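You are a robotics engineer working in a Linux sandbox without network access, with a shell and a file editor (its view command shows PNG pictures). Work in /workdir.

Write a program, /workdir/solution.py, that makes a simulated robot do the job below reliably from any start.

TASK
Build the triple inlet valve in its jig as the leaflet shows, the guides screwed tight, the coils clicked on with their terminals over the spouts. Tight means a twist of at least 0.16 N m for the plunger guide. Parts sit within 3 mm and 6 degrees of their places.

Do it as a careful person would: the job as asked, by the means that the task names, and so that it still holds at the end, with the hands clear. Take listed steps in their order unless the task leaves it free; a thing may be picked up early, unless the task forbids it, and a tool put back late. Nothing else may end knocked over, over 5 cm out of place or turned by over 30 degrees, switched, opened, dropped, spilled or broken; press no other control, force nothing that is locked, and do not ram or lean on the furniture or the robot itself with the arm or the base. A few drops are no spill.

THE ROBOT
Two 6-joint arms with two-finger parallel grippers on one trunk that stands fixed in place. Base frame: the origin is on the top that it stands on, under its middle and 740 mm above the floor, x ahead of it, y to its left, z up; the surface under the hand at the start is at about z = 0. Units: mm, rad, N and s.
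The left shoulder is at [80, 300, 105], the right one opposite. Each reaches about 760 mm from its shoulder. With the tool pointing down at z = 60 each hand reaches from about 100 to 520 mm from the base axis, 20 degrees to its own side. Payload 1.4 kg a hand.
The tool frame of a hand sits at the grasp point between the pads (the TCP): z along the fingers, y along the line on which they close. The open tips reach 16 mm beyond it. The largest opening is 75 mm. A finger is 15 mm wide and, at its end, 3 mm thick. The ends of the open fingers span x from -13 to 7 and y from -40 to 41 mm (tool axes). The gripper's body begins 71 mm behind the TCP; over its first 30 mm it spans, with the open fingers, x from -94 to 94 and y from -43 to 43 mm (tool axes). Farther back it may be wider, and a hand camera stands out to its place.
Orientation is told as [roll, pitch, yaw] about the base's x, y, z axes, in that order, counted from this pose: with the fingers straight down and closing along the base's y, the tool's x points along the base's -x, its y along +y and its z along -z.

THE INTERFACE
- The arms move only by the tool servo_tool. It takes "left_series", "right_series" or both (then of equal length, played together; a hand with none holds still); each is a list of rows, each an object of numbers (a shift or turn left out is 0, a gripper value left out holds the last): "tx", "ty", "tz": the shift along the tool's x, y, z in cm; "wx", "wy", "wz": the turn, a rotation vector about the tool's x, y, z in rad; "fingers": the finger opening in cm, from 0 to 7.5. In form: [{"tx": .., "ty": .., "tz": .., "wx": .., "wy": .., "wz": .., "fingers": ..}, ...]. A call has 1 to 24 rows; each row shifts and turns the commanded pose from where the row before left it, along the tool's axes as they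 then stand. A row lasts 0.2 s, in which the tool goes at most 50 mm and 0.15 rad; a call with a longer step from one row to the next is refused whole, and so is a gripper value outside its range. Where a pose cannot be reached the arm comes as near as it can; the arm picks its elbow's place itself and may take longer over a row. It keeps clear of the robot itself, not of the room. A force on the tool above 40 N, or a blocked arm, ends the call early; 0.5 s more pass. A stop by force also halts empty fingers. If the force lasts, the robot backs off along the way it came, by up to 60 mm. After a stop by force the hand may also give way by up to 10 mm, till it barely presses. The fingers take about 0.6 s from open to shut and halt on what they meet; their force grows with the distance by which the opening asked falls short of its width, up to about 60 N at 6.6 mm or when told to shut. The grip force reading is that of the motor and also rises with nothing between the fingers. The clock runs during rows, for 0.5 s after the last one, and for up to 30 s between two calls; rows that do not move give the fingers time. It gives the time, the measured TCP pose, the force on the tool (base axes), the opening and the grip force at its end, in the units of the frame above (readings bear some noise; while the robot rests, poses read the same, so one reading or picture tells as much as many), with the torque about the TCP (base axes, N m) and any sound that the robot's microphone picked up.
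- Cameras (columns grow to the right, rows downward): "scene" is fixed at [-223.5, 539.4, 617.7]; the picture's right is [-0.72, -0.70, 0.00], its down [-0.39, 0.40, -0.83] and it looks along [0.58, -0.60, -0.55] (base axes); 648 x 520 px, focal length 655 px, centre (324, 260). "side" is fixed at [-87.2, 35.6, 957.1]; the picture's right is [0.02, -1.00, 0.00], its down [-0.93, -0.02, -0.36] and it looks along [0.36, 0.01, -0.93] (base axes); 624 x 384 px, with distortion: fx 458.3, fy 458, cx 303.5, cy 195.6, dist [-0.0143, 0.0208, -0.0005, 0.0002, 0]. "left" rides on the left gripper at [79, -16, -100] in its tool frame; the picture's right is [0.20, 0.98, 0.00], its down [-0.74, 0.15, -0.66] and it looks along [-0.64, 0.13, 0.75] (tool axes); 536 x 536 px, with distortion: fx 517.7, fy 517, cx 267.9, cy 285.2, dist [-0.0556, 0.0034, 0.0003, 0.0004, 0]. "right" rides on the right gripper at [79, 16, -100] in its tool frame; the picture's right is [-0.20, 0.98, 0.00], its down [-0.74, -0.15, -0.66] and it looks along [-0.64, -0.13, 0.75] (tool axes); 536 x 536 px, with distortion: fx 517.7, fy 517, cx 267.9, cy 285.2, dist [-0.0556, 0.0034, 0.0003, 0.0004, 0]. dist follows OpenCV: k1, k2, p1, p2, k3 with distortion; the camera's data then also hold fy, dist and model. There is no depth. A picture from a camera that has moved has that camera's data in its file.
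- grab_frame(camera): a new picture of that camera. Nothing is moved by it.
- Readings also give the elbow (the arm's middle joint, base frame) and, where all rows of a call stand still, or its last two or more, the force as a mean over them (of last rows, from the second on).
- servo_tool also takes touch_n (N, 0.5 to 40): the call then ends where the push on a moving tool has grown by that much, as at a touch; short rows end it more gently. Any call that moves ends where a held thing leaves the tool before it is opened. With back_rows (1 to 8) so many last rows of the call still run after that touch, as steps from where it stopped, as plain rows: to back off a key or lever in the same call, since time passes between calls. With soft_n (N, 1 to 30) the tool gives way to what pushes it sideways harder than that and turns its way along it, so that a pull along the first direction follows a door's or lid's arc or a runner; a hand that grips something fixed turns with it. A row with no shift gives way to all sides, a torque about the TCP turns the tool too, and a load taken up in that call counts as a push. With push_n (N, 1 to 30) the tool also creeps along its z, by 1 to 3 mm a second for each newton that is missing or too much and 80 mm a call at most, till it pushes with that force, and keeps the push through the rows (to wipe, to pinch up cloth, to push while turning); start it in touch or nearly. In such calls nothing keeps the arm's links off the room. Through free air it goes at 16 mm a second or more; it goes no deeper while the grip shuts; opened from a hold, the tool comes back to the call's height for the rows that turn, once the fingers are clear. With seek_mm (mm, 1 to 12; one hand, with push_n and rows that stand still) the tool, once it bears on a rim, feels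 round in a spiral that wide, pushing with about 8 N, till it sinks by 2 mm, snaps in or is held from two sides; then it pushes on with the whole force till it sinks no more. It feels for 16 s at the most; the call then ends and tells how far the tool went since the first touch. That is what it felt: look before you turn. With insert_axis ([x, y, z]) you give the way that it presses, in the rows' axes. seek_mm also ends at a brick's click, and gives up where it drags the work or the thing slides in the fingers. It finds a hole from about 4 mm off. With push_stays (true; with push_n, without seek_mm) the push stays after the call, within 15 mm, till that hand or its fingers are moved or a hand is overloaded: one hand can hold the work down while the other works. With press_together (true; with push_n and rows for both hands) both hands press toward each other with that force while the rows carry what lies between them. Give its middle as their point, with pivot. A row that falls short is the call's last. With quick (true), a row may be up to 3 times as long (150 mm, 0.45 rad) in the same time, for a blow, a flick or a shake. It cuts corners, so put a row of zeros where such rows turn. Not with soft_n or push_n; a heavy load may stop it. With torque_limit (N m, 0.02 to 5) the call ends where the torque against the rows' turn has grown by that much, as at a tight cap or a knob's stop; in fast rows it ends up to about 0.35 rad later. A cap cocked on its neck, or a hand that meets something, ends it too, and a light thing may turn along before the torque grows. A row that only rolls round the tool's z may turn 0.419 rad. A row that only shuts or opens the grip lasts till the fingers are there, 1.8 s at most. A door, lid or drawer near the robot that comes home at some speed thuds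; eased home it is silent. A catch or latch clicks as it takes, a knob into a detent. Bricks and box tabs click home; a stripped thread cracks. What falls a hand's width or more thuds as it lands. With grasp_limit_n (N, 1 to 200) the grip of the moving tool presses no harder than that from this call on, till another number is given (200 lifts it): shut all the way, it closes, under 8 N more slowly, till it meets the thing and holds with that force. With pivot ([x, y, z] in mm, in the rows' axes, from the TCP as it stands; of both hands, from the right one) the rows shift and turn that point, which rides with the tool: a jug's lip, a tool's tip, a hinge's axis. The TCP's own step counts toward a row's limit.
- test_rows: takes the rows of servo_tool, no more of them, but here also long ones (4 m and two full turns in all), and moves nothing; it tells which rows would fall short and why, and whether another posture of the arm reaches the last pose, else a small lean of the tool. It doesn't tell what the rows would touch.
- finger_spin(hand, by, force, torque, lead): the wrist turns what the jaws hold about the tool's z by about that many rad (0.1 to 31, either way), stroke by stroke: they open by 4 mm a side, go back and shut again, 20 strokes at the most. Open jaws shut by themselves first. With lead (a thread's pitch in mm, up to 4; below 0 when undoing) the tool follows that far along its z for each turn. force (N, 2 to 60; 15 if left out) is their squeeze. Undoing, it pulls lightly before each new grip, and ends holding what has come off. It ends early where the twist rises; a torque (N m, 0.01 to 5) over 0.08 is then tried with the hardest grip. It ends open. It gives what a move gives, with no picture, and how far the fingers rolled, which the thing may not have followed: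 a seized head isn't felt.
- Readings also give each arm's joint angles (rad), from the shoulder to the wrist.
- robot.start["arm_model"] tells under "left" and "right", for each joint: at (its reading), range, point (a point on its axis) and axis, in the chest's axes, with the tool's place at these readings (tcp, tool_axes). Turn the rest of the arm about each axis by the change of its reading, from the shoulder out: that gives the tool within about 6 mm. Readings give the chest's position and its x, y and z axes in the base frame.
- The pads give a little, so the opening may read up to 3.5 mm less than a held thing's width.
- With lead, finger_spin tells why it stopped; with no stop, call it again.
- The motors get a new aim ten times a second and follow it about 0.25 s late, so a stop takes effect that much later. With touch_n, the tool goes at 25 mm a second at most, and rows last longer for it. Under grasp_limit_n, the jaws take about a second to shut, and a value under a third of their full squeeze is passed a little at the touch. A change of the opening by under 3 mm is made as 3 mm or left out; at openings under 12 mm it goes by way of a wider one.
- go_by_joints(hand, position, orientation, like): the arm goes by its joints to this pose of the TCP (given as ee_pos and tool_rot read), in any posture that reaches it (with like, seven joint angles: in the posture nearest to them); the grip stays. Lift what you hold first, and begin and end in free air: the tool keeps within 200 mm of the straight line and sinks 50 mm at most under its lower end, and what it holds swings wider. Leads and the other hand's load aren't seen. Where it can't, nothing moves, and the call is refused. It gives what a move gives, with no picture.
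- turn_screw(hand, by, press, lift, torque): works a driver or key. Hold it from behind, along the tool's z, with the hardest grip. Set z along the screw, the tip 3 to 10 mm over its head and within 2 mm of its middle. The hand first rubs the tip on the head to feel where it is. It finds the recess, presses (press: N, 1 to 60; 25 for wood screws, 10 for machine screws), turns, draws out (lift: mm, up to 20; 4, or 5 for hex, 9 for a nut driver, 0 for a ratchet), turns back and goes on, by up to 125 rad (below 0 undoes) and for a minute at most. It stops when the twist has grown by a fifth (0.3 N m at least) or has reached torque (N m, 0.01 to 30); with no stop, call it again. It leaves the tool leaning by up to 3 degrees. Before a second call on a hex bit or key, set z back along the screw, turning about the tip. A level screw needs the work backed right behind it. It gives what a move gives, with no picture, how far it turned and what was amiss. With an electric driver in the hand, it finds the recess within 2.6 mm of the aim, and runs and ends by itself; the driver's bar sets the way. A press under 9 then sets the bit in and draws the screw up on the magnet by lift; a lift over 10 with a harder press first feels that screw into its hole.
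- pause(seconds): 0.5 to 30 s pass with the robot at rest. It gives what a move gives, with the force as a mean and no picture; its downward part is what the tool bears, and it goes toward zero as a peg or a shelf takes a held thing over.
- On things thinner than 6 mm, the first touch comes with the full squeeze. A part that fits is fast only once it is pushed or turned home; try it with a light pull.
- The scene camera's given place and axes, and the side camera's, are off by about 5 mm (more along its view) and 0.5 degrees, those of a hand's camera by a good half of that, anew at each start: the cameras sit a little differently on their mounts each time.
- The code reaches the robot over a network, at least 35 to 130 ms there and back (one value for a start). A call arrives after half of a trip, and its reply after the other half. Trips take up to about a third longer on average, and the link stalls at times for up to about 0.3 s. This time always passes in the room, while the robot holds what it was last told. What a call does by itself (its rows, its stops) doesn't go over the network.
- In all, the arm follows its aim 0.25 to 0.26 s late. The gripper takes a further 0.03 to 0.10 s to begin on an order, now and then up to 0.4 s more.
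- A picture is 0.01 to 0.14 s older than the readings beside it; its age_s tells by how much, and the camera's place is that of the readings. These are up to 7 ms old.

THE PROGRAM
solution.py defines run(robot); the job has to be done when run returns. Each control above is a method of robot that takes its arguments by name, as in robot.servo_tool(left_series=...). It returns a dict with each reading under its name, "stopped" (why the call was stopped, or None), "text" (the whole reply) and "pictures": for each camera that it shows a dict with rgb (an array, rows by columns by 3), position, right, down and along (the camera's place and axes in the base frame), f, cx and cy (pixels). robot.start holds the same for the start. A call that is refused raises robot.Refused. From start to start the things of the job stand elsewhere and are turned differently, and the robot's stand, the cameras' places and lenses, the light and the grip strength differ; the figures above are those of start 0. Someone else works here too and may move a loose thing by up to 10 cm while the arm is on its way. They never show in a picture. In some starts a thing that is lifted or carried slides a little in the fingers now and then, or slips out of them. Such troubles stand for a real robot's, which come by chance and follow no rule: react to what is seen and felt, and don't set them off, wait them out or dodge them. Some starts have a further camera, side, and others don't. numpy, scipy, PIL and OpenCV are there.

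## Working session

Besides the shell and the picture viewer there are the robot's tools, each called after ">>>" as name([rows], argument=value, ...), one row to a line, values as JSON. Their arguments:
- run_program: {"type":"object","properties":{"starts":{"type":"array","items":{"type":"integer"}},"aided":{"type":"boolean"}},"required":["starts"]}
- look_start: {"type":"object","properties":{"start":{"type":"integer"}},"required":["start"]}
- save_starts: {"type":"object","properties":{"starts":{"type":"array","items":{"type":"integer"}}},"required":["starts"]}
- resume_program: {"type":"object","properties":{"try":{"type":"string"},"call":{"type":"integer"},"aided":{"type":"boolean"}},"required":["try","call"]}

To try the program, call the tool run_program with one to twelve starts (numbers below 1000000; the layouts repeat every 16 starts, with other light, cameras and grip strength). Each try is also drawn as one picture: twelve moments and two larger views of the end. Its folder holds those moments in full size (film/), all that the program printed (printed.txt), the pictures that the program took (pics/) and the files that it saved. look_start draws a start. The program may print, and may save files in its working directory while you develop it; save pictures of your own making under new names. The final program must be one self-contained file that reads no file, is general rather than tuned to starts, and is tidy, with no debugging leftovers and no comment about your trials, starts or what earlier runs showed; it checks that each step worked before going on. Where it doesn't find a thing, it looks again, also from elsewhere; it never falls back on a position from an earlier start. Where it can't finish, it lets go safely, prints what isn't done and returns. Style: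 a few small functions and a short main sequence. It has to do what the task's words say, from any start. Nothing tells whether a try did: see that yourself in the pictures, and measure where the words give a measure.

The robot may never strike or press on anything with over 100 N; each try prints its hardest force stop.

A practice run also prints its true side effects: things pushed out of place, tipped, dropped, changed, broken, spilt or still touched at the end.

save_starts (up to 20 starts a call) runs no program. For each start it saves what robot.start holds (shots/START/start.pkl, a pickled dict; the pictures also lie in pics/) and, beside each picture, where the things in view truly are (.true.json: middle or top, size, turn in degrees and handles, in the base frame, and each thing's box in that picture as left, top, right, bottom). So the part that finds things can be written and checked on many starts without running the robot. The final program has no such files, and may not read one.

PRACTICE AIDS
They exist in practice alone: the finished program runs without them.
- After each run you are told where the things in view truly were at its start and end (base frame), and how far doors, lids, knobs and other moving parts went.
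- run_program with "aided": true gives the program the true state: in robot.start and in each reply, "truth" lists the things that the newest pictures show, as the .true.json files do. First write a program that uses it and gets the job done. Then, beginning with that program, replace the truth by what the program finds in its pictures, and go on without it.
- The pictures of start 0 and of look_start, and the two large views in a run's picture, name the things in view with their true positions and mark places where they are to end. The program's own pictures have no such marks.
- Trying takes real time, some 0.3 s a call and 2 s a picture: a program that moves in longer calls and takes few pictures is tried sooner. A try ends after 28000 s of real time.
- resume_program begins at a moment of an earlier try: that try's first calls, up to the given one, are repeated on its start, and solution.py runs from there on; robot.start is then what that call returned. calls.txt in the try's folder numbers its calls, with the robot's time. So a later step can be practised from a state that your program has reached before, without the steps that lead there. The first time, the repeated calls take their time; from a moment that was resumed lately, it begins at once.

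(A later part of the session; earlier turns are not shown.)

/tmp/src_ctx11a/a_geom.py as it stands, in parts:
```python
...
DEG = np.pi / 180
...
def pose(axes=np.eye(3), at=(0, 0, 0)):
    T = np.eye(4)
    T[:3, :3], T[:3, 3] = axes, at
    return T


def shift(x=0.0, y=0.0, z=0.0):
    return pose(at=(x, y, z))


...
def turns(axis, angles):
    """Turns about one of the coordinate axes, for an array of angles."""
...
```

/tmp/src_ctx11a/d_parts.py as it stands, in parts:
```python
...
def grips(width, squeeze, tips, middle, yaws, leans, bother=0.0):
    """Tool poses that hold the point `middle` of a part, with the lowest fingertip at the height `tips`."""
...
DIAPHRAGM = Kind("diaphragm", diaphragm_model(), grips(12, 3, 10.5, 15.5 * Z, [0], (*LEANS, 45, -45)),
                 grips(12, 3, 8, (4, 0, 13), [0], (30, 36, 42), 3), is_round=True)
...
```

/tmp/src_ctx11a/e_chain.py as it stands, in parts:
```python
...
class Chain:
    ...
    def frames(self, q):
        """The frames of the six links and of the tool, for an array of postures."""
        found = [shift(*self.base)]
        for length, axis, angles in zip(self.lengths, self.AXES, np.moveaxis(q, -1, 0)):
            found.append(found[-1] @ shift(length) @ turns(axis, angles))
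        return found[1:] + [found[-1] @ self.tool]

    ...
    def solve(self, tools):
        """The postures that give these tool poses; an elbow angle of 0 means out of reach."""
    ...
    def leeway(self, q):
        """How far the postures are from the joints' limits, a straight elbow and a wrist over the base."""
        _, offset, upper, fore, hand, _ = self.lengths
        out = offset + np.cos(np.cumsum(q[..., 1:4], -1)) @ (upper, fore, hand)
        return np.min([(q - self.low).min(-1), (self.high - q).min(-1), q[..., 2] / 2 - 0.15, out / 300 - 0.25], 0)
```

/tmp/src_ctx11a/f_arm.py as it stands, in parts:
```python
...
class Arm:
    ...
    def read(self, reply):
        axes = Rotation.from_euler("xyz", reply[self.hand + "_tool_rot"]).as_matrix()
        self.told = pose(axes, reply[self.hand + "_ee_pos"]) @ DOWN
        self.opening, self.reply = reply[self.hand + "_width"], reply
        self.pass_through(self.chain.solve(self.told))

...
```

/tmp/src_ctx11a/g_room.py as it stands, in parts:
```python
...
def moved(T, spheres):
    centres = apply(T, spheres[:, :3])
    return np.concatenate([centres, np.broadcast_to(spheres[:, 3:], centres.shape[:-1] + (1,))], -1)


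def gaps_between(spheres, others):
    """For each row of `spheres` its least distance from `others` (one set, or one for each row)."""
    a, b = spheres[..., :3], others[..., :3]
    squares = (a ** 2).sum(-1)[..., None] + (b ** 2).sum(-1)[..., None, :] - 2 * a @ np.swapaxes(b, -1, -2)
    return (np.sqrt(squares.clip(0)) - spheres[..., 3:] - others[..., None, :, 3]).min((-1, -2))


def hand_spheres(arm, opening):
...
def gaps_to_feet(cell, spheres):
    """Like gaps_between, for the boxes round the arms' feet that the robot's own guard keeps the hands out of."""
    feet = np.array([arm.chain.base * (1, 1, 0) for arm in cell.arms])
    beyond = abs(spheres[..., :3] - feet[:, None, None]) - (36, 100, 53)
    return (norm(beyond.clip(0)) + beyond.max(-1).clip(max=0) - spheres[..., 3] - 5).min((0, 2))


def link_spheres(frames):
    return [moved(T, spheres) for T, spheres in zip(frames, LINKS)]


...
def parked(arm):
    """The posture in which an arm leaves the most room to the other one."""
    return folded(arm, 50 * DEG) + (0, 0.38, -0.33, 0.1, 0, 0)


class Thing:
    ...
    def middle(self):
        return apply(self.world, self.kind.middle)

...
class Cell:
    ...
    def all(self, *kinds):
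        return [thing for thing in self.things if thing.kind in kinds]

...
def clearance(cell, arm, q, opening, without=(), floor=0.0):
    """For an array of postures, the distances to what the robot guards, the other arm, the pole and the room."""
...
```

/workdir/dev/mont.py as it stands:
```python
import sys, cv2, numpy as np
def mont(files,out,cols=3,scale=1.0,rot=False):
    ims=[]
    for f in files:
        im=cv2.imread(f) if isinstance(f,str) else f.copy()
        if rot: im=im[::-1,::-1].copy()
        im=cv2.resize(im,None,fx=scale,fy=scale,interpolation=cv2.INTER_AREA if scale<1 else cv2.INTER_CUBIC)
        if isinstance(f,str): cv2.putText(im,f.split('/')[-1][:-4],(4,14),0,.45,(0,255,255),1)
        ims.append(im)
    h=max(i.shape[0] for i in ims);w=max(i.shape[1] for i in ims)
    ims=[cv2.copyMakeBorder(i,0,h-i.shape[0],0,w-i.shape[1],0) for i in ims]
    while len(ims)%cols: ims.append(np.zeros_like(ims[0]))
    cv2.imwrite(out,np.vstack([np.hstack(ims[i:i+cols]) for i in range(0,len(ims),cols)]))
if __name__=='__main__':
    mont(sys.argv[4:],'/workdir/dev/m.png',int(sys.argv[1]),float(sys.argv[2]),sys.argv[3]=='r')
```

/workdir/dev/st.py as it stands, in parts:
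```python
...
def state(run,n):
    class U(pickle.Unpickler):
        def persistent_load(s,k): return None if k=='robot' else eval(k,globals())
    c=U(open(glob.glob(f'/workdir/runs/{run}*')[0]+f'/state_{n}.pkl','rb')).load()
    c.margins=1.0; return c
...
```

```bash
cd /workdir && for d in $(ls runs | awk -F_start '{ if ($2 % 16 == 8) print }' | sed -n '10,$p'); do python3 - "$d" <<'E'
import sys,re
d=sys.argv[1]
t=open(f'/workdir/runs/{d}/log.txt').read()
f=re.findall(r'fetch diaphragm@\[([^\]]*)\]',t)
near=[x for x in f if float(x.split()[0])<110]
p=open(f'/workdir/runs/{d}/printed.txt').read()[:90].replace('\n',' ')
picks=re.findall(r'pick (\w+) diaphragm@\[([^\]]*)\]',t)
picks=[a[0] for a,b in picks if float(b.split()[0])<110]
print(d, near[:1], ''.join(picks), t.count('STEP'), p)
E
done; cat dev/x_probe3.py | head -60
```

```text
037_start120 ['  4. 230.  10.'] rlrrlrrrlrllrlllr 4 Stopped, as there is no free way for the arm. Not done: put in the left diaphragm; put in 
037_start136 ['  2. 231.  10.'] lrrrrlrrlrlrrlrll 3 Stopped, as there is no free way for the arm. Not done: put in the middle diaphragm; put i
037_start152 ['  6. 227.  10.'] rrlrlrrllrrlrl 16 
037_start168 ['  2. 233.  10.'] rlrlrlrlrrrrllrlllr 4 Stopped, as there is no free way for the arm. Not done: put in the left diaphragm; put in 
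038_start24 []  0 
038_start8 []  0 
039_start184 ['  4. 232.  10.'] lrlrllrlrlrlrllrllrrrlr 4 Stopped, as there is no free way for the arm. Not done: put in the left diaphragm; put in 
039_start200 ['  5. 233.  10.'] llrrrrllrrlrlrllllrlrrrl 4 Stopped, as the arm was stopped on its way. Not done: put in the left diaphragm; put in th
039_start216 ['  3. 232.  10.'] l 16 
039_start232 ['  8. 231.  11.'] rrrrrrrrrrrrrrrrrrrrrrrrrrrrr 4 Stopped, as there is no free way for the arm. Not done: put in the left diaphragm; put in 
039_start248 [' 10. 235.  11.'] rrrrrrrrrrrrrrrrrrrrrrrrrr 4 Stopped, as there is no free way for the arm. Not done: put in the left diaphragm; put in 
040_start8 []  0 
041_start264 ['  4. 232.  10.'] llrrrlllrrrrlllllrrllll 4 Stopped, as there is no free way for the arm. Not done: put in the left diaphragm; put in 
041_start280 ['  5. 230.  10.'] l 16 
041_start296 ['  2. 231.  10.'] lrllrrrrlllllrlrllllllr 4 Stopped, as there is no free way for the arm. Not done: put in the left diaphragm; put in 
041_start312 ['  3. 230.  10.'] lrlrlrrrllrrlllrllrrrr 4 Stopped, as -0.32 is not a number from 0 to 7.5. Not done: put in the left diaphragm; put 
041_start328 ['  5. 232.  10.'] lrrrlllrrlllllrrllll 4 Stopped, as there is no free way for the arm. Not done: put in the left diaphragm; put in 
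043_start344 ['  3. 231.  10.'] lrlrrllrrlrllllrlllrllll 16 
043_start360 ['  4. 231.  10.'] lrrrllllllrl 16 
043_start376 ['  2. 228.  10.'] l 16 
043_start392 ['  3. 231.  10.'] l 16 
043_start408 ['  5. 230.  10.'] llrrlr 16 
043_start424 ['  3. 231.  10.'] l 16 
046_start440 ['  4. 231.  10.'] llrllrlrlllrlrllrrllrllllllrlrlrllrrlllrlllrllll 4 Stopped, as the fingers did not close on the diaphragm. Not done: put in the left diaphrag
047_start456 ['  4. 231.  10.'] llrllllrlllrlrlr 16 
049_start472 ['  3. 232.  10.'] llrlrrllllrlllrllllllllrlllrll 16 
050_start488 ['  3. 229.  10.'] lrrllllrlrlr 4 Stopped, as the arm was stopped on its way. Not done: put in the left diaphragm; put in th
import re
def run(robot):
  try:
    cell=Cell(Spy(robot)); out=[]; cell.floor=-99; real=robot
    for arm in cell.arms: arm.follow([folded(arm,0)],42); arm.follow([parked(arm)],42)
    for arm,P,leans,spins,home in ((cell.arms[0],(9,228,5),(0,20,30,36,40,45),np.arange(150,226,7.5),(36,187)),(cell.arms[1],(2,240,17),(-20,-30,-40,-45),np.arange(37.5,98,7.5),(-35,60))):
      def T_of(lean,spin,dx,dz=0): return shift(P[0]+dx,P[1],P[2]+dz)@turn(Z*spin*DEG)@grips(12,3,10.5,15.5*Z,[0],[lean]).holds[0]
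      arm.follow([folded(arm,0)],42); arm.follow([folded(arm,(-140 if arm.hand=='left' else -80)*DEG)],42); arm.set_fingers(27)
      q0=arm.chain.solve(T_of(*home,-20 if arm.hand=='left' else -3,50)); note('home',arm.follow([arm.chain.solve(T_of(*home,-25 if arm.hand=='left' else 15,70)),q0],20),arm.q,q0)
      for opening in (27,18):
        arm.set_fingers(opening)
        for lean in leans:
          line=[]
          for spin in spins:
            def test(dx):
                top=arm.chain.solve(T_of(lean,spin,min(dx,-8) if arm.hand=='left' else dx,45)); down=arm.chain.solve(np.array([T_of(lean,spin,dx,z) for z in np.linspace(28,0,15)]))
                if arm.chain.leeway(down).min()<0: return 'L'
                path=np.vstack([np.linspace(arm.q,top,7)[1:],np.linspace(top,down[0],4)[1:-1],down]); poses=[arm.command,*arm.chain.frames(path)[-1]]
                t=real.test_rows(**{arm.hand+'_series':[row_of(as_step(inv(a)@b)) for a,b in zip(poses,poses[1:])]})['text']
                m=re.search(r'\(row (\d+): ([^;]*);',t); out.append((arm.hand,opening,arm.q,path,t,cell.other(arm).q,P))
                return m and m[1]+('o' if 'other' in m[2] else 'b' if 'body' in m[2] else '?')
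            lo,hi,why=-14,10,''
            while hi-lo>1.6:
                r=test((lo+hi)/2)
                if r: hi,why=(lo+hi)/2,r
                else: lo=(lo+hi)/2
            line.append(f'{lo:4.0f}/{why:3s}')
          note('MAP',arm.hand,opening,f'{lean:3d}',*line)
      arm.follow([arm.chain.solve(T_of(*home,-25 if arm.hand=='left' else 15,70)),folded(arm,(-140 if arm.hand=='left' else -80)*DEG)],30)
      arm.follow([folded(arm,0)],42); arm.follow([parked(arm)],42)
    pickle.dump(out,open('probe.pkl','wb')); checkpoint(cell,'x')
  except Exception: note(traceback.format_exc()); print('CRASH')
```

```bash
cd /workdir && cat dev/x_log.py | head -120; cat dev/x_full.py; ls runs/050_start488/*.pkl; cat dev/t40.py | head -30; cat dev/lib.py | head -30; cat dev/st.py | head -30
```

```text
LYING_GUIDE=GUIDE.rests[1]
import pickle,time,os,traceback
np.set_printoptions(suppress=True,precision=2,linewidth=200)
_f=open('log.txt','w'); _t0=time.time(); _S=dict(n=0,pic=0,truth=None,clock=0,depth=0); os.makedirs('o',exist_ok=True)
def note(*a): print(f"[{_S['n']:4d} {time.time()-_t0:5.0f}s]"+' '*_S['depth'],*a,file=_f,flush=True)
def six(v): return '('+' '.join(f'{x:.1f}' for x in np.r_[v[:3],np.degrees(v[3:])])+')'
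class Spy:
    def __init__(s,r): s.r=r; s.start=r.start; s.Refused=r.Refused
    def __getattr__(s,k):
        def f(**a):
            r=getattr(s.r,k)(**a); _S['n']+=1
            if r.get('truth'): _S['truth']=r['truth']
            if k=='grab_frame': _S['raw']=r['pictures'][a['camera']]
            else:
                extra=[l for l in r['text'].split('\n') if not l.startswith(('left_','right_','chest','clock','truth')) and l.strip() and 'joints allow' not in l]
                if k=='test_rows': note('   test_rows',(r['text'].split('(row')[1][:75] if '(row' in r['text'] else 'ok'))
                elif r.get('stopped') or extra: note('   >>',k,{x:y for x,y in a.items() if 'series' not in x},r.get('stopped'),' | '.join(extra)[:330])
            return r
        return f
_measure=measure
def measure(cell,arm,view,thing,*a,**k):
    thing.fit=None; ok=_measure(cell,arm,view,thing,*a,**k)
    if not hasattr(view,'im'):
        view.im=cv2.resize(np.uint8(255*(view.rgb[:,:,::-1]/255).clip(0,1)**.7),None,fx=1.5,fy=1.5,interpolation=cv2.INTER_CUBIC); view.n=_S['n']; view.keep=[]
    if thing.fit:
        fit,score,ch,doubt,m,scr=thing.fit
        note(f"  see {thing.kind.name[:9]}{'*' if thing.holder else ''} {'ok' if ok else 'NO'} s={score:.2f} {'WIDE' if doubt else ''}",six(ch))
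        for p in view.outline(thing.parts,fit,scr,gap=4)[1]: cv2.circle(view.im,tuple(np.int32((p*1.5+.25)*16)),13,(255,0,255) if ok else (0,0,255),-1,cv2.LINE_AA,4)
        view.keep.append((thing.kind.name,thing.kind.upright.rests.index(thing.kind),bool(thing.holder),fit,score,ok))
        cv2.imwrite(f'o/{view.n:04d}.jpg',view.im[::-1,::-1],[1,88])
        pickle.dump(dict(pic={**_S['raw'],'rgb':cv2.imencode('.jpg',_S['raw']['rgb'],[1,95])[1]},fits=view.keep,mount=arm.mount,opening=arm.opening,hand=arm.hand,tool=arm.tool),open(f'o/{view.n:04d}.pkl','wb'))
    else: note('  see',thing.kind.name,'out of view')
    return ok
_settle=Arm.settle
def _s(self,goal,*a,**k):
    n=_S['n']; e=lambda:six(np.r_[apply(self.tool,k.get('point',(0,0,16)))-apply(goal,k.get('point',(0,0,16))),as_step(self.tool@inv(goal))[3:]]); e0=e()
    r=_settle(self,goal,*a,**k); note('  settle',e0,'->',e(),_S['n']-n); return r
Arm.settle=_s
_glide=Arm.glide
def _g(self,goal,*a,**k):
    r=_glide(self,goal,*a,**k); note('  glide',goal[:3,3].round(0),'err',six(np.r_[self.tool[:3,3]-goal[:3,3],as_step(self.tool@inv(goal))[3:]]),'F',self.reply[self.hand+'_force']); return r
Arm.glide=_g
_sf=Arm.set_fingers
def _sf2(self,o,*a,**k):
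    p=self.tool[:3,3]; r=_sf(self,o,*a,**k); note('  fingers',o,'->',self.opening,self.reply[self.hand+'_grip_force'],'crept',self.tool[:3,3]-p); return r
Arm.set_fingers=_sf2
def _d(x):
    if isinstance(x,Thing): return f'{x.kind.name}@{x.middle.round(0)}'
    if isinstance(x,Arm): return x.hand
    if isinstance(x,(str,int,float)): return str(x)[:12]
    if isinstance(x,np.ndarray) and x.shape==(6,): return str(x)
    return ''
def traced(name):
    f=globals()[name]
    def g(*a,**k):
        note(name,*filter(None,map(_d,a))); _S['depth']+=1
        try: return f(*a,**k)
        except Trouble as e: note('!! TROUBLE in',name,':',e); raise
        finally: _S['depth']-=1
    globals()[name]=g
def truth_things(cell):
    T={}
    for t in cell.robot.start['truth']: T[(t['name'],*t['centre'])]=t
    pl=np.array([t['centre'] for t in T.values() if t['name']=='plunger']); c=pl.mean(0)
    cell.add(JIG,shift(c[0]-10,c[1]+165),np.eye(6)*1e-10); cell.add(RACK,shift(c[0],c[1]),spread(5,5,.1,.1,.1,2))
    for t in T.values():
        P=shift(*t['centre'][:2])@turn(Z*(t['yaw']+90)*DEG); n=t['name']
        if n=='leaflet': cell.add(LEAFLET,P,ON_TABLE)
        elif n=='plunger': cell.add(PLUNGER,P@shift(z=5),spread(5,5,.3,1,1,1))
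        elif n=='plunger guide': cell.add(LYING_GUIDE,P@turn(Z*-90*DEG)@shift(-17.5),ON_TABLE)
        elif n=='coil': cell.add(COIL,P@shift(7),ON_TABLE)
        elif n=='diaphragm': cell.add(DIAPHRAGM,P,ON_TABLE)
        else: cell.add(BODY,P@shift(1),ON_TABLE)
def say_truth(cell,*names):
    for cam in ('side',): cell.robot.grab_frame(camera=cam)
    j=cell.all(JIG)[0].pose[:3,3]
    note('TRUTH',[(t['name'],t['centre'],t['yaw'],t['tilt']) for t in _S['truth'] if t['name'] in names and abs(t['centre'][0]-j[0])<40 and abs(t['centre'][1]-j[1])<90])
import io,base64,zlib
_names={id(v):k for k,v in list(globals().items()) if isinstance(v,(Kind,type)) and (isinstance(v,Kind) or k in('Cell','Arm','Thing','Belief','Chain'))}
_names.update({id(g):f'{k}.grips[{i}]' for k,v in list(globals().items()) if isinstance(v,Kind) for i,g in enumerate(v.grips)})
for k,v in list(globals().items()):
    if isinstance(v,Kind):
        for j,r in enumerate(v.rests): _names.setdefault(id(r),f'{k}.rests[{j}]'); [_names.setdefault(id(g),f'{k}.rests[{j}].grips[{i}]') for i,g in enumerate(r.grips)]
_names.update({id(t):f'STEPS[{i}]' for i,t in enumerate(STEPS)})
class _P(pickle.Pickler):
    def persistent_id(s,o): return 'robot' if isinstance(o,Spy) else _names.get(id(o))
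def checkpoint(cell,tag):
    for t in cell.belief.owners: t.fit=t.fits=None
    for a in cell.arms: a.reply={k:v for k,v in a.reply.items() if k!='pictures'}
    try: _P(open(f'state_{_S["n"]}.pkl','wb')).dump(cell); note('CHECKPOINT',tag)
    except Exception as e: note('no checkpoint',e)
def restore(robot,text,n):
    spy=Spy(robot); _S['n']=n
    class U(pickle.Unpickler):
        def persistent_load(s,k): return spy if k=='robot' else eval(k,globals())
    return U(io.BytesIO(zlib.decompress(base64.b64decode(text)))).load()
for n in 'survey calibrate find_parts search_at'.split(): traced(n)
_id=identify
def identify(cell,arm,view,kind,place,lead):
    n=len(cell.belief.owners); t0=time.time(); r=_id(cell,arm,view,kind,place,lead); t=cell.belief.owners[n]; cam=arm.tool@arm.mount
    note('identify',kind.name,place.round(),r,f'{time.time()-t0:.1f}s',sorted({f'{s:.2f}@{kind.rests.index(k)}:{np.degrees(yaw_of(a)):.0f}' for s,k,a in t.fits})[::-1]); return r
def report(cell):
    T={}
    for t in cell.robot.start['truth']: T[(t['name'],*t['centre'])]=t
    for th in cell.things:
        c=[t for t in T.values() if t['name']==th.kind.name]
        if not c: note('REPORT',th.kind.name,th.middle.round(),round(np.degrees(yaw_of(th.pose)),1)); continue
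        t=min(c,key=lambda t:norm(th.middle-t['centre'])); note('REPORT',th.kind.name,th.middle.round(),(th.middle-t['centre']).round(),'' if th.kind.is_round else round((np.degrees(yaw_of(th.pose))-t['yaw']-(0 if th.kind is LYING_GUIDE else 90)+180)%360-180))

for n in 'reach_for close_on pick let_go set_down fetch stand_up insert screw_on tighten click rack_up confirm free_hands put_away comb_table'.split(): traced(n)
_off=offset_from
def offset_from(thing,seat):
    r=_off(thing,seat)
    if sys._getframe(1).f_code.co_name in('insert','confirm','screw_on'): note('   offset',(thing.world-seat)[:3,3],f'yaw {np.degrees(yaw_of(inv(seat)@thing.world)):.1f}')
    return r
import sys
_swing=swing
def swing(arm,guide,angles,*a,**k):
    r=_swing(arm,guide,angles,*a,**k); note('   swing',np.degrees(angles[[0,-1]]).round(),r,'tq',arm.reply[arm.hand+'_torque'],'F',arm.reply[arm.hand+'_force'],arm.opening); return r
_persist=persist
def persist(cell,task):
    if RESUME and task not in undone(cell): return
    note('STEP',task[1].__name__,task[2]); _S['cell']=cell; checkpoint(cell,task[1].__name__); return _persist(cell,task)
_run=run
def run(robot):
  global Cell,survey,STEPS
  try:
    if RESUME:
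        cell=restore(robot,*RESUME); Cell=lambda r:cell; survey=lambda c:None; upgrade(cell); _run(cell.robot)
    else: _run(Spy(robot))
  except Exception: note(traceback.format_exc()); print('CRASH')
  note('END',__import__('resource').getrusage(0).ru_maxrss//1024,'MB')
_follow=Arm.follow
def _fo(self,path,*a,**k):
    q=self.q; r=_follow(self,path,*a,**k)
    if not r and 'out of reach' in self.reply['text']: note('FOLLOW failed',q,'->',np.array(path),'at',self.q,self.reply[self.hand+'_joint angles'])
    return r
Arm.follow=_fo

def upgrade(cell):
    if hasattr(cell,'results'): return
    cell.results={}
    for t in cell.belief.owners: t.covers=[]
    for task in STEPS[:cell.stepno]:
        kind=dict(fit_body=BODY,fit_diaphragm=DIAPHRAGM,fit_plunger=PLUNGER,fit_coil=COIL).get(task[1].__name__,GUIDE)
        seat=cell.all(BODY)[0].pose@shift(0,*task[2])
        cell.results[task]=min((t for t in cell.belief.owners[2:] if t.kind is kind and t.done),key=lambda t:_off(t,seat)[0])
runs/050_start488/state_184.pkl
runs/050_start488/state_213.pkl
runs/050_start488/state_260.pkl
runs/050_start488/state_80.pkl
import glob,re,collections,numpy as np
C=collections.defaultdict(list)
for d in sorted(glob.glob('/workdir/runs/04[3-7]_*')):
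    st=None; ph=None; k=0
    for l in open(d+'/log.txt'):
        m=re.search(r'STEP (\w+)',l)
        if m: st=m[1]; ph=None
        m=re.search(r'\] +(insert|let_go|confirm|fetch|free_hands|find_parts|screw_on)',l)
        if m: ph=m[1]; k=0
        if re.search(r'see .*\* ',l): k+=1
        m=re.search(r'see (diaphragm|plunger g|plunger|valve bod|coil) (ok|NO) s=([\d.]+) (WIDE)?',l)
        if m and ph=='confirm': C[st,ph,m[1]].append(float(m[3]))
        if m and ph=='insert' and k==1: C[st,ph,m[1],m[4] or ''].append(float(m[3]))
for k,v in sorted(C.items()): print(k,len(v),np.sort(v)[:6],np.median(v))
import pickle,glob,sys,json,time
for _f in sorted(glob.glob('/workdir/src/[a-z]_*.py')): exec(compile(open(_f).read(),_f,'exec'))
sys.path.insert(0,'/workdir/dev')
from mont import mont
np.set_printoptions(suppress=True,precision=2,linewidth=170)
def draw(view,parts,T,screens=(),zoom=2,crop=True,size=530,label=''):
    P,px,n,J=view.outline(parts,T,screens,gap=3)
    im=np.uint8(255*(view.rgb[:,:,::-1]/255).clip(0,1)**.7)
    if crop and len(px):
        lo,hi=px.min(0)-15,px.max(0)+15; c=(lo+hi)/2; w=max(hi-lo)
    else: c=np.array(im.shape[1::-1])/2; w=max(im.shape)
    s=size/w; M=np.array([[-s,0,size/2+s*c[0]],[0,-s,size/2+s*c[1]]])
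    im=cv2.warpAffine(im,M,(size,size),flags=cv2.INTER_CUBIC)
    for p in px@M[:,:2].T+M[:,2]: cv2.circle(im,tuple(np.int32(p*16)),14,(255,0,255),-1,cv2.LINE_AA,4)
    cv2.putText(im,label,(4,16),0,.55,(0,255,255),1)
    return im
def tool(r,h): return pose(Rotation.from_euler('xyz',r[h+'_tool_rot']).as_matrix(),r[h+'_ee_pos'])@DOWN
def bundle(build,params,items,free,rounds=(3,2,1.5,1,1,1,1),sig=2.0):
    """items: dict(view,T,prior,cov,screens)"""
    p0=dict(params)
    for width in rounds:
        parts=build(params); alts=[build({**params,k:params[k]+1e-4}) for k in free]
        n=len(free); H=np.eye(n)/sig**2; g=np.array([(p0[k]-params[k]) for k in free])/sig**2; keep=[]; sc=[]
        for it in items:
            v,T=it['view'],it['T']; eye=inv(T)[:3,3]; gap=4*np.linalg.norm(eye)/v.K[0,0]
            P,W,sh=visible_edges(parts,eye,gap,placed(inv(T),it.get('screens',())))
            sh=sh[v.shows(v.project(apply(T,P[sh])))]
            px,nr,J=v.linearise(P[sh],W[sh],T)
            S=[]
            for a in alts:
exec(open('/workdir/dev/lib.py').read())
LYING_GUIDE=GUIDE.rests[1]
def state(run,n):
    class U(pickle.Unpickler):
        def persistent_load(s,k): return None if k=='robot' else eval(k,globals())
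    c=U(open(glob.glob(f'/workdir/runs/{run}*')[0]+f'/state_{n}.pkl','rb')).load()
    c.margins=1.0; return c
LYING_GUIDE=GUIDE.rests[1]
```

```bash
cd /workdir && cat > dev/t43.py <<'E'
exec(open('/workdir/dev/st.py').read())
c=state('050_start488',260)
d=[t for t in c.all(DIAPHRAGM) if not t.done][0]; print(d.middle)
R=c.arms[1]
for q in ([1.79,-0.86,0.67,1.28,-0.3,0.42],[1.65,-0.89,0.73,1.28,-0.29,0.41]):
    q=np.array(q); print(clearance(c,R,np.linspace(q,parked(R),60)[:8],75)[1])
leans=(0,10,-10,20,-20,30,-30,40,-40,45,-45)
for arm in c.arms:
  for aside in (0,12,-12,20,-20,26,-26):
    g=grips(12,3,7,15.5*Z,[0],leans); op=2*abs(aside)+20
    tools=(d.pose@DIAPHRAGM.spins@g.holds[:,None]@shift(0,aside)).reshape(-1,4,4)
    q=np.array([arm.solve(shift(z=z)@tools) for z in (0,15,30)]); lee=arm.chain.leeway(q).min(0)
    room=np.min([clearance(c,arm,row,op,[d]) for row in q],0).T
    m=np.where(lee>0.03,(room[:,:3]+(5,-8,0)).min(1),-99); m=np.where(room[:,3]>2,m,-99)
    o=np.argsort(-m)[:3]
    print(arm.hand,aside,[f'{m[i]:.1f} lean{leans[i//24]} spin{15*(i%24)} lee{lee[i]:.2f} {room[i].round()}' for i in o])
E
python3 dev/t43.py
```

```text
[  3.49 229.36  10.41]
[42.92 40.47 32.02 17.75 10.31 14.09 27.2  45.55]
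[ 13.85   7.61  12.    24.93  42.59  62.58  83.38 100.17]
left 0 ['3.9 lean40 spin180 lee0.18 [ -1. 455. 137.   7.]', '1.7 lean30 spin180 lee0.22 [ -3. 453. 136.   7.]', '1.4 lean40 spin195 lee0.16 [ -4. 435. 118.   7.]']
left 12 ['4.1 lean40 spin180 lee0.18 [ -1. 437. 117.   7.]', '3.3 lean30 spin180 lee0.23 [ -2. 436. 116.   7.]', '3.2 lean10 spin180 lee0.25 [ -2. 433. 115.   7.]']
left -12 ['0.2 lean40 spin195 lee0.15 [ -5. 445. 129.   7.]', '-0.4 lean40 spin210 lee0.14 [ -5. 414. 103.   7.]', '-0.8 lean40 spin240 lee0.13 [ -6. 327.  22.   7.]']
left 20 ['9.1 lean40 spin210 lee0.15 [  4. 378.  65.   7.]', '7.6 lean40 spin195 lee0.16 [  3. 408.  89.   7.]', '6.9 lean30 spin195 lee0.22 [  2. 409.  89.   7.]']
left -20 ['-0.4 lean40 spin210 lee0.14 [ -5. 420. 105.   7.]', '-0.9 lean40 spin240 lee0.13 [ -6. 336.  30.   7.]', '-1.1 lean40 spin225 lee0.13 [ -6. 380.  73.   7.]']
left 26 ['11.6 lean40 spin210 lee0.15 [  7. 369.  53.   7.]', '8.0 lean30 spin210 lee0.21 [  3. 370.  53.   7.]', '7.7 lean40 spin195 lee0.17 [  3. 396.  77.   7.]']
left -26 ['-0.4 lean40 spin210 lee0.14 [ -5. 420. 105.   7.]', '-0.9 lean40 spin240 lee0.13 [ -6. 342.  37.   7.]', '-1.2 lean40 spin225 lee0.13 [ -6. 386.  77.   7.]']
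right 0 ['6.6 lean-40 spin60 lee0.37 [ 3. 27.  7.  7.]', '6.5 lean-45 spin75 lee0.50 [ 2. 25.  6.  7.]', '6.1 lean-40 spin75 lee0.43 [ 1. 23. 14.  7.]']
right 12 ['6.3 lean-40 spin75 lee0.41 [ 1. 23.  8.  7.]', '0.3 lean-40 spin60 lee0.34 [ 2. 27.  0.  7.]', '0.1 lean-30 spin45 lee0.03 [ 1. 13.  0.  7.]']
right -12 ['-4.9 lean-30 spin30 lee0.04 [-10.   3.   3.   7.]', '-5.8 lean10 spin330 lee0.06 [-11.  12.  56.   7.]', '-5.9 lean-40 spin30 lee0.16 [-6. 23. -6.  7.]']
right 20 ['4.5 lean-40 spin75 lee0.40 [ 1. 23.  4.  7.]', '2.0 lean-20 spin135 lee0.03 [-3. 13. 23.  7.]', '0.5 lean-40 spin90 lee0.45 [-4. 20. 14.  7.]']
right -20 ['-2.8 lean-40 spin30 lee0.20 [-4. 23. -3.  7.]', '-4.6 lean-30 spin30 lee0.10 [-6.  3.  9.  7.]', '-5.3 lean10 spin330 lee0.05 [-10.  12.  57.   7.]']
right 26 ['2.6 lean-20 spin135 lee0.07 [-2. 13. 24.  7.]', '1.8 lean-40 spin75 lee0.39 [ 2. 23.  2.  7.]', '0.9 lean-40 spin90 lee0.45 [-4. 20. 10.  7.]']
right -26 ['-1.0 lean-40 spin30 lee0.23 [ 6. 23. -1.  7.]', '-1.2 lean-40 spin45 lee0.36 [-6. 27.  8.  7.]', '-2.9 lean-45 spin45 lee0.41 [-6. 28. -3.  7.]']
```

```bash
cd /workdir && grep MAP runs/040_start8/log.txt | cut -c14-170; tail -1 runs/040_start8/log.txt; cat > dev/t44.py <<'E'
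exec(open('/workdir/dev/st.py').read())
c=state('050_start488',260)
d=[t for t in c.all(DIAPHRAGM) if not t.done][0]
arm=c.arms[0]
leans=(0,10,20,30,36,40,45); spins=np.arange(165,241,7.5)
print('spins',spins)
for aside,tips in ((0,10.5),(20,7),(26,7),(26,10.5)):
  for lean in leans:
    g=grips(12,3,tips,15.5*Z,[0],[lean]); op=2*abs(aside)+20
    tools=shift(*d.middle[:2])@turns(Z,spins*DEG)@g.holds[0]@shift(0,aside)
    q=arm.solve(tools); hand=hand_spheres(arm,op); fr=arm.frames(q)
    rd=moved(arm.chain.frames(q)[-1],hand); links=np.concatenate(link_spheres(fr)[:2],1)
    feet=np.array([gaps_to_feet(c,rd[:,i:i+1]) for i in range(len(hand))]); own=np.array([gaps_between(moved(fr[-1],hand)[:,i:i+1],links) for i in range(len(hand))])
    print(aside,tips,lean,' '.join(f'{feet[:,k].min():3.0f}({hand[feet[:,k].argmin(),2]:4.0f})/{own[:,k].min():3.0f}' for k in range(len(spins))))
E
python3 dev/t44.py
```

```text
 MAP left 27   0  -14/7b   -14/6b   -14/7b   -14/7b   -14/9b   -14/6b   -14/5b   -14/4b   -14/4b   -14/4b   -14/3b 
 MAP left 27  20  -10/9b    -6/9b    -4/9b    -2/9b     1/9b   -11/9b   -14/9b   -14/8b   -14/7b   -14/7b   -14/8b 
 MAP left 27  30  -14/L     -5/9b    -4/9b    -0/9b     1/9b     1/9b    -0/9b    -4/9b    -6/9b    -8/9b   -10/8b 
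 MAP left 27  36  -14/L    -14/L     -2/9b    -0/9b     2/9b     2/9b    -0/9b    -4/9b    -5/9b    -8/9b   -10/9b 
 MAP left 27  40  -14/L    -14/L     -2/9b    -0/9b     2/9b     2/9b    -0/9b    -2/9b    -5/9b    -8/9b   -10/9b 
 MAP left 27  45  -14/L    -14/L     -2/9b     1/9b     2/9b     2/9b     1/9b    -2/9b    -4/9b    -6/9b   -10/9b 
 MAP left 18   0  -14/8b   -14/8b   -14/8b   -14/9b   -14/9b   -14/6b   -14/5b   -14/4b   -14/4b   -14/4b   -14/3b 
 MAP left 18  20   -6/9b    -5/9b    -4/9b    -2/9b    -0/9b   -11/9b   -14/9b   -14/8b   -14/7b   -14/7b   -14/8b 
 MAP left 18  30  -14/L     -4/9b    -4/9b    -0/9b     1/9b    -0/9b    -2/9b    -4/9b    -5/9b    -6/9b    -6/9b 
 MAP left 18  36  -14/L    -14/L     -2/9b    -0/9b     1/9b     1/9b    -0/9b    -2/9b    -4/9b    -5/9b    -6/9b 
 MAP left 18  40  -14/L    -14/L     -2/9b    -0/9b     1/9b     1/9b    -0/9b    -2/9b    -4/9b    -5/9b    -6/9b 
 MAP left 18  45  -14/L    -14/L     -0/9b     1/9b     2/9b     2/9b     1/9b    -2/9b    -4/9b    -4/9b    -5/9b 
 MAP right 27 -20  -14/L    -14/L    -14/L    -14/L    -14/L    -14/L    -14/L    -14/L    -14/L  
 MAP right 27 -30  -14/L    -14/L      6/9b     4/9b     1/9b     8/      -6/9o    -6/9o    -4/9b 
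 MAP right 27 -40    2/7b     7/9b     6/9b     4/9b     2/9b     1/9b     1/9b    -0/9b    -0/9b 
 MAP right 27 -45  -14/5b     7/9b     4/9b     2/9b     1/9b     1/9b    -0/9b    -0/9b    -0/9b 
 MAP right 18 -20  -14/L    -14/L    -14/L    -14/L    -14/L    -14/L    -14/L    -14/L    -14/L  
 MAP right 18 -30  -14/L    -14/L      8/       7/9b     6/9b     8/      -2/9o    -0/9o     1/9b 
 MAP right 18 -40    8/       8/       8/       7/9b     6/9b     6/9b     6/9b     6/9b     4/9b 
 MAP right 18 -45  -14/5b     8/       8/       7/9b     6/9b     6/9b     4/9b     4/9b     4/9b 
[  23   173s] CHECKPOINT x
spins [165.  172.5 180.  187.5 195.  202.5 210.  217.5 225.  232.5 240. ]
0 10.5 0  -5( -24)/-15  -2( -24)/-11  -0( -24)/ -8  -2( -24)/-12  -4( -24)/-19  -6( -24)/-27  -8( -24)/-34  -9( -24)/-39 -11( -24)/-39 -12( -24)/-36 -12( -24)/-30
0 10.5 10  -4(  14)/ -4  -2(  14)/  1  -1(  14)/ -3  -2(  14)/-10  -3(  14)/-16  -4(  14)/-24  -5(  14)/-31  -6(  14)/-35  -6( -24)/-34  -8( -24)/-28  -9( -24)/-21
0 10.5 20  -3(  14)/  8  -2(  14)/  3  -0(  14)/ -4  -2(  14)/ -9  -3(  14)/-14  -4(  14)/-18  -5(  14)/-21  -5(  14)/-21  -5(  14)/-19  -6(  14)/-15  -6( -24)/-10
0 10.5 30  -2(  14)/  4  -1(  14)/  1   1(  14)/ -2  -1(  14)/ -4  -2(  14)/ -5  -3(  14)/ -6  -4(  14)/ -6  -4(  14)/ -5  -5(  14)/ -4  -5(  14)/ -1  -5(  14)/  3
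0 10.5 36  -1(  14)/  4   0(  14)/  1   2(  14)/ -0   0(  14)/ -1  -1(  14)/ -2  -2(  14)/ -2  -3(  14)/ -1  -4(  14)/  1  -4(  14)/  3  -4(  14)/  5  -4(  14)/  8
0 10.5 40  -0(  14)/  3   1(  14)/  2   2(  14)/  1   1(  14)/  1  -0(  14)/  1  -1(  14)/  2  -2(  14)/  4  -3(  14)/  5  -3(  14)/  7  -4(  14)/ 10  -4(  14)/ 12
0 10.5 45   1(  14)/  3   2(  14)/  3   3(  14)/  4   2(  14)/  5   1(  14)/  6  -0(  14)/  8  -1(  14)/ 10  -2(  14)/ 12  -3(  14)/ 13  -3(  14)/ 15  -3(  14)/ 18
20 7 0  -4( -24)/ -4  -2( -24)/ -2   0( -24)/ -0   2(  14)/  1   4(  14)/ -8   6(  14)/-17   3(  14)/-26  -2(  14)/-34  -7(  14)/-40 -13(  14)/-44 -19(  14)/-42
20 7 10  -4(  14)/  3  -2(  14)/  6  -1(  14)/  9   1(  14)/  2   3(  14)/ -6   5(  14)/-13   3(  14)/-19  -2(  14)/-24  -7(  14)/-29 -13(  14)/-33 -19(  14)/-32
20 7 20  -4(  14)/ 12  -3(  14)/ 16  -1(  14)/ 12   1(  14)/  7   2(  14)/  1   4(  14)/ -5   3(  14)/-10  -2(  14)/-15  -7(  14)/-18 -13(  14)/-20 -19(  14)/-20
20 7 30  -4(  14)/ 18  -2(  14)/ 17  -1(  14)/ 13   1(  14)/ 10   3(  14)/  6   5(  14)/  3   4(  14)/  0  -1(  14)/ -2  -7(  14)/ -3 -13(  14)/ -4 -19(  14)/ -4
20 7 36  -3(  14)/ 20  -2(  14)/ 17  -1(  14)/ 14   1(  14)/ 11   3(  14)/  9   5(  14)/  6   4(  14)/  4  -1(  14)/  3  -6(  14)/  2 -12(  14)/  2 -18(  14)/  2
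20 7 40  -3(  14)/ 18  -2(  14)/ 16  -0(  14)/ 14   2(  14)/ 12   3(  14)/ 10   5(  14)/  9   4(  14)/  8  -1(  14)/  7  -6(  14)/  6 -12(  14)/  6 -18(  14)/  6
20 7 45  -3(  14)/ 17  -1(  14)/ 16   0(  14)/ 15   2(  14)/ 14   4(  14)/ 13   6(  14)/ 13   5(  14)/ 12  -0(  14)/ 12  -6(  14)/ 12 -11(  14)/ 12 -18(  14)/ 12
26 7 0  -4( -24)/ -4  -2( -24)/ -2   0( -24)/ -0   2(  14)/  2   4(  14)/ -3   6(  14)/-13   8(  14)/-22   8(  14)/-30   1(  14)/-38  -6(  14)/-43 -13(  14)/-43
26 7 10  -4(  14)/  3  -2(  14)/  6  -1(  14)/  9   1(  14)/  6   3(  14)/ -1   5(  14)/ -8   7(  14)/-15   8(  14)/-21   1(  14)/-26  -6(  14)/-31 -13(  14)/-33
26 7 20  -4(  14)/ 12  -3(  14)/ 16  -1(  14)/ 17   1(  14)/ 12   2(  14)/  6   4(  14)/  0   6(  14)/ -6   8(  14)/-11   1(  14)/-16  -6(  14)/-19 -13(  14)/-20
26 7 30  -4(  14)/ 18  -2(  14)/ 22  -1(  14)/ 18   1(  14)/ 14   3(  14)/ 11   5(  14)/  7   7(  14)/  4   8(  14)/  1   2(  14)/ -2  -5(  14)/ -3 -13(  14)/ -4
26 7 36  -3(  14)/ 21  -2(  14)/ 22  -0(  14)/ 18   1(  14)/ 15   3(  14)/ 12   5(  14)/ 10   7(  14)/  7   9(  14)/  5   2(  14)/  3  -5(  14)/  2 -13(  14)/  1
26 7 40  -3(  14)/ 23  -2(  14)/ 21  -0(  14)/ 18   2(  14)/ 16   3(  14)/ 14   5(  14)/ 12   7(  14)/ 10   9(  14)/  8   2(  14)/  7  -5(  14)/  6 -12(  14)/  6
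26 7 45  -3(  14)/ 21  -1(  14)/ 20   0(  14)/ 19   2(  14)/ 18   4(  14)/ 17   6(  14)/ 15   8(  14)/ 14   9(  14)/ 13   3(  14)/ 13  -4(  14)/ 12 -12(  14)/ 11
26 10.5 0  -4( -24)/ -4  -2( -24)/ -3   0( -24)/ -1   2(  14)/  1   4(  14)/ -2   6(  14)/-11   8(  14)/-20   8(  14)/-28   1(  14)/-35  -6(  14)/-39 -13(  14)/-40
26 10.5 10  -3(  14)/  3  -2(  14)/  6  -0(  14)/  9   1(  14)/  8   3(  14)/  1   5(  14)/ -6   7(  14)/-12   8(  14)/-18   2(  14)/-25  -5(  14)/-31 -13(  14)/-33
26 10.5 20  -3(  14)/ 12  -2(  14)/ 16   0(  14)/ 19   2(  14)/ 13   4(  14)/  7   6(  14)/  1   7(  14)/ -5   9(  14)/-10   2(  14)/-14  -5(  14)/-17 -12(  14)/-19
26 10.5 30  -2(  14)/ 19  -1(  14)/ 23   1(  14)/ 20   3(  14)/ 16   5(  14)/ 12   6(  14)/  8   8(  14)/  4   9(  14)/  1   3(  14)/ -1  -4(  14)/ -3 -11(  14)/ -3
26 10.5 36  -1(  14)/ 23   0(  14)/ 22   2(  14)/ 19   4(  14)/ 16   5(  14)/ 13   7(  14)/ 11   9(  14)/  8  10(  14)/  6   4(  14)/  5  -3(  14)/  4 -10(  14)/  3
26 10.5 40  -0(  14)/ 23   1(  14)/ 21   3(  14)/ 19   4(  14)/ 17   6(  14)/ 15   8(  14)/ 13  10(  14)/ 12  11(  14)/ 10   5(  14)/  9  -2(  14)/  8 -10(  14)/  8
26 10.5 45   1(  14)/ 22   2(  14)/ 21   4(  14)/ 20   5(  14)/ 19   7(  14)/ 18   9(  14)/ 18  11(  14)/ 16  11(  14)/ 15   5(  14)/ 14  -1(  14)/ 14  -9(  14)/ 14
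```

```bash
cd /workdir && for r in 043_start344 043_start360 043_start408 046_start440 047_start456 049_start472; do echo == $r; awk '/STEP fit_diaphragm \(55/{on=1} /STEP fit_plunger/{on=0} on' runs/$r/log.txt | sed 's/^\[[^]]*\] *//' | awk '/^pick/{n++; p=$2" "$4" "$5; s=""} /^fingers/&&!o{op=$2} /^glide/{g=$0; sub(/ F .*/,"",g)} /^settle/{s=$0; sub(/.*->/,"",s)} /^close_on/{c=1} /^fingers 0 /{print n,p,"|",g,"| settle",s,"|",$4} /TROUBLE in pick/&&!/free way/{print n,p,$0}' | cut -c1-170; done
```

```text
== 043_start344
1 left 3. 231. !! TROUBLE in pick : the hand could not go where it should
24 left 2. 232. | glide [ -8. 225.  24.] err (-2.1 -0.5 4.2 -0.6 0.7 0.5) | settle  (1.1 0.9 2.0 0.7 -0.5 0.2) 16 | 6.7
24 left 2. 232. | glide [ -8. 225.  24.] err (-2.1 -0.5 4.2 -0.6 0.7 0.5) | settle  (-0.3 -0.7 -0.0 0.6 -0.3 0.6) 10 | 7.0
25 left 404. 10.] | glide [286. 399.  27.] err (-1.7 -0.2 -3.4 -0.4 0.5 0.2) | settle  (-0.0 0.6 0.7 0.1 -0.5 0.3) 2 | 7.4
== 043_start360
4 right 4. 231. !! TROUBLE in pick : the hand could not go where it should
11 right 2. 231. !! TROUBLE in pick : the diaphragm is not where it was
12 left 176. 10.] | glide [-61. 175.  27.] err (0.6 0.7 -0.3 0.2 0.0 0.2) | settle  (0.6 0.6 -0.3 0.2 0.0 0.2) 0 | 6.9
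== 043_start408
6 right 5. 230. | glide [ -0. 221.  26.] err (-1.1 -2.8 -6.9 -0.8 0.1 -0.1) | settle  (0.0 0.1 -0.7 0.0 -0.6 -0.7) 8 | 7.3
7 right 423. -406. | glide [ 419. -404.   27.] err (-0.5 0.1 -0.9 -0.1 0.0 0.0) | settle  (-0.7 -0.0 -0.6 -0.1 -0.0 -0.0) 0 | 7.0
== 046_start440
16 left 4. 231. !! TROUBLE in pick : the hand could not go where it should
29 left 4. 231. !! TROUBLE in pick : the arm was stopped on its way
48 left 4. 231. | glide [ -7. 231.  26.] err (-1.2 -1.2 3.6 0.1 -0.5 -0.2) | settle  (-0.4 -0.3 5.2 0.3 -1.1 0.1) 16 | 0.0
48 left 4. 231. !! TROUBLE in pick : the fingers did not close on the diaphragm
== 047_start456
3 right 4. 231. | glide [  1. 222.  27.] err (6.3 8.1 40.7 4.8 -1.7 -1.8) | settle  (7.3 10.0 43.4 4.1 -1.7 -2.1) 3 | 0.0
3 right 4. 231. !! TROUBLE in pick : the fingers did not close on the diaphragm
16 right 3. 231. | glide [ -1. 223.  27.] err (-0.2 2.6 3.9 0.9 0.2 0.0) | settle  (-1.2 3.3 4.2 1.0 0.3 0.1) 1 | 8.5
16 right 3. 231. | glide [ -1. 223.  27.] err (-0.2 2.6 3.9 0.9 0.2 0.0) | settle  (0.2 -0.8 -0.4 0.1 0.5 -0.1) 8 | 8.1
== 049_start472
30 left 3. 232. | glide [-11. 231.  24.] err (0.1 -0.4 0.5 -0.2 -0.2 -0.1) | settle  (0.1 -0.3 0.5 -0.2 -0.2 -0.1) 0 | 6.8
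31 left 411. 10.] | glide [285. 415.  27.] err (1.4 0.5 0.9 0.1 -0.0 -0.1) | settle  (-0.4 -0.0 0.4 -0.1 0.4 -0.0) 1 | 4.5
```

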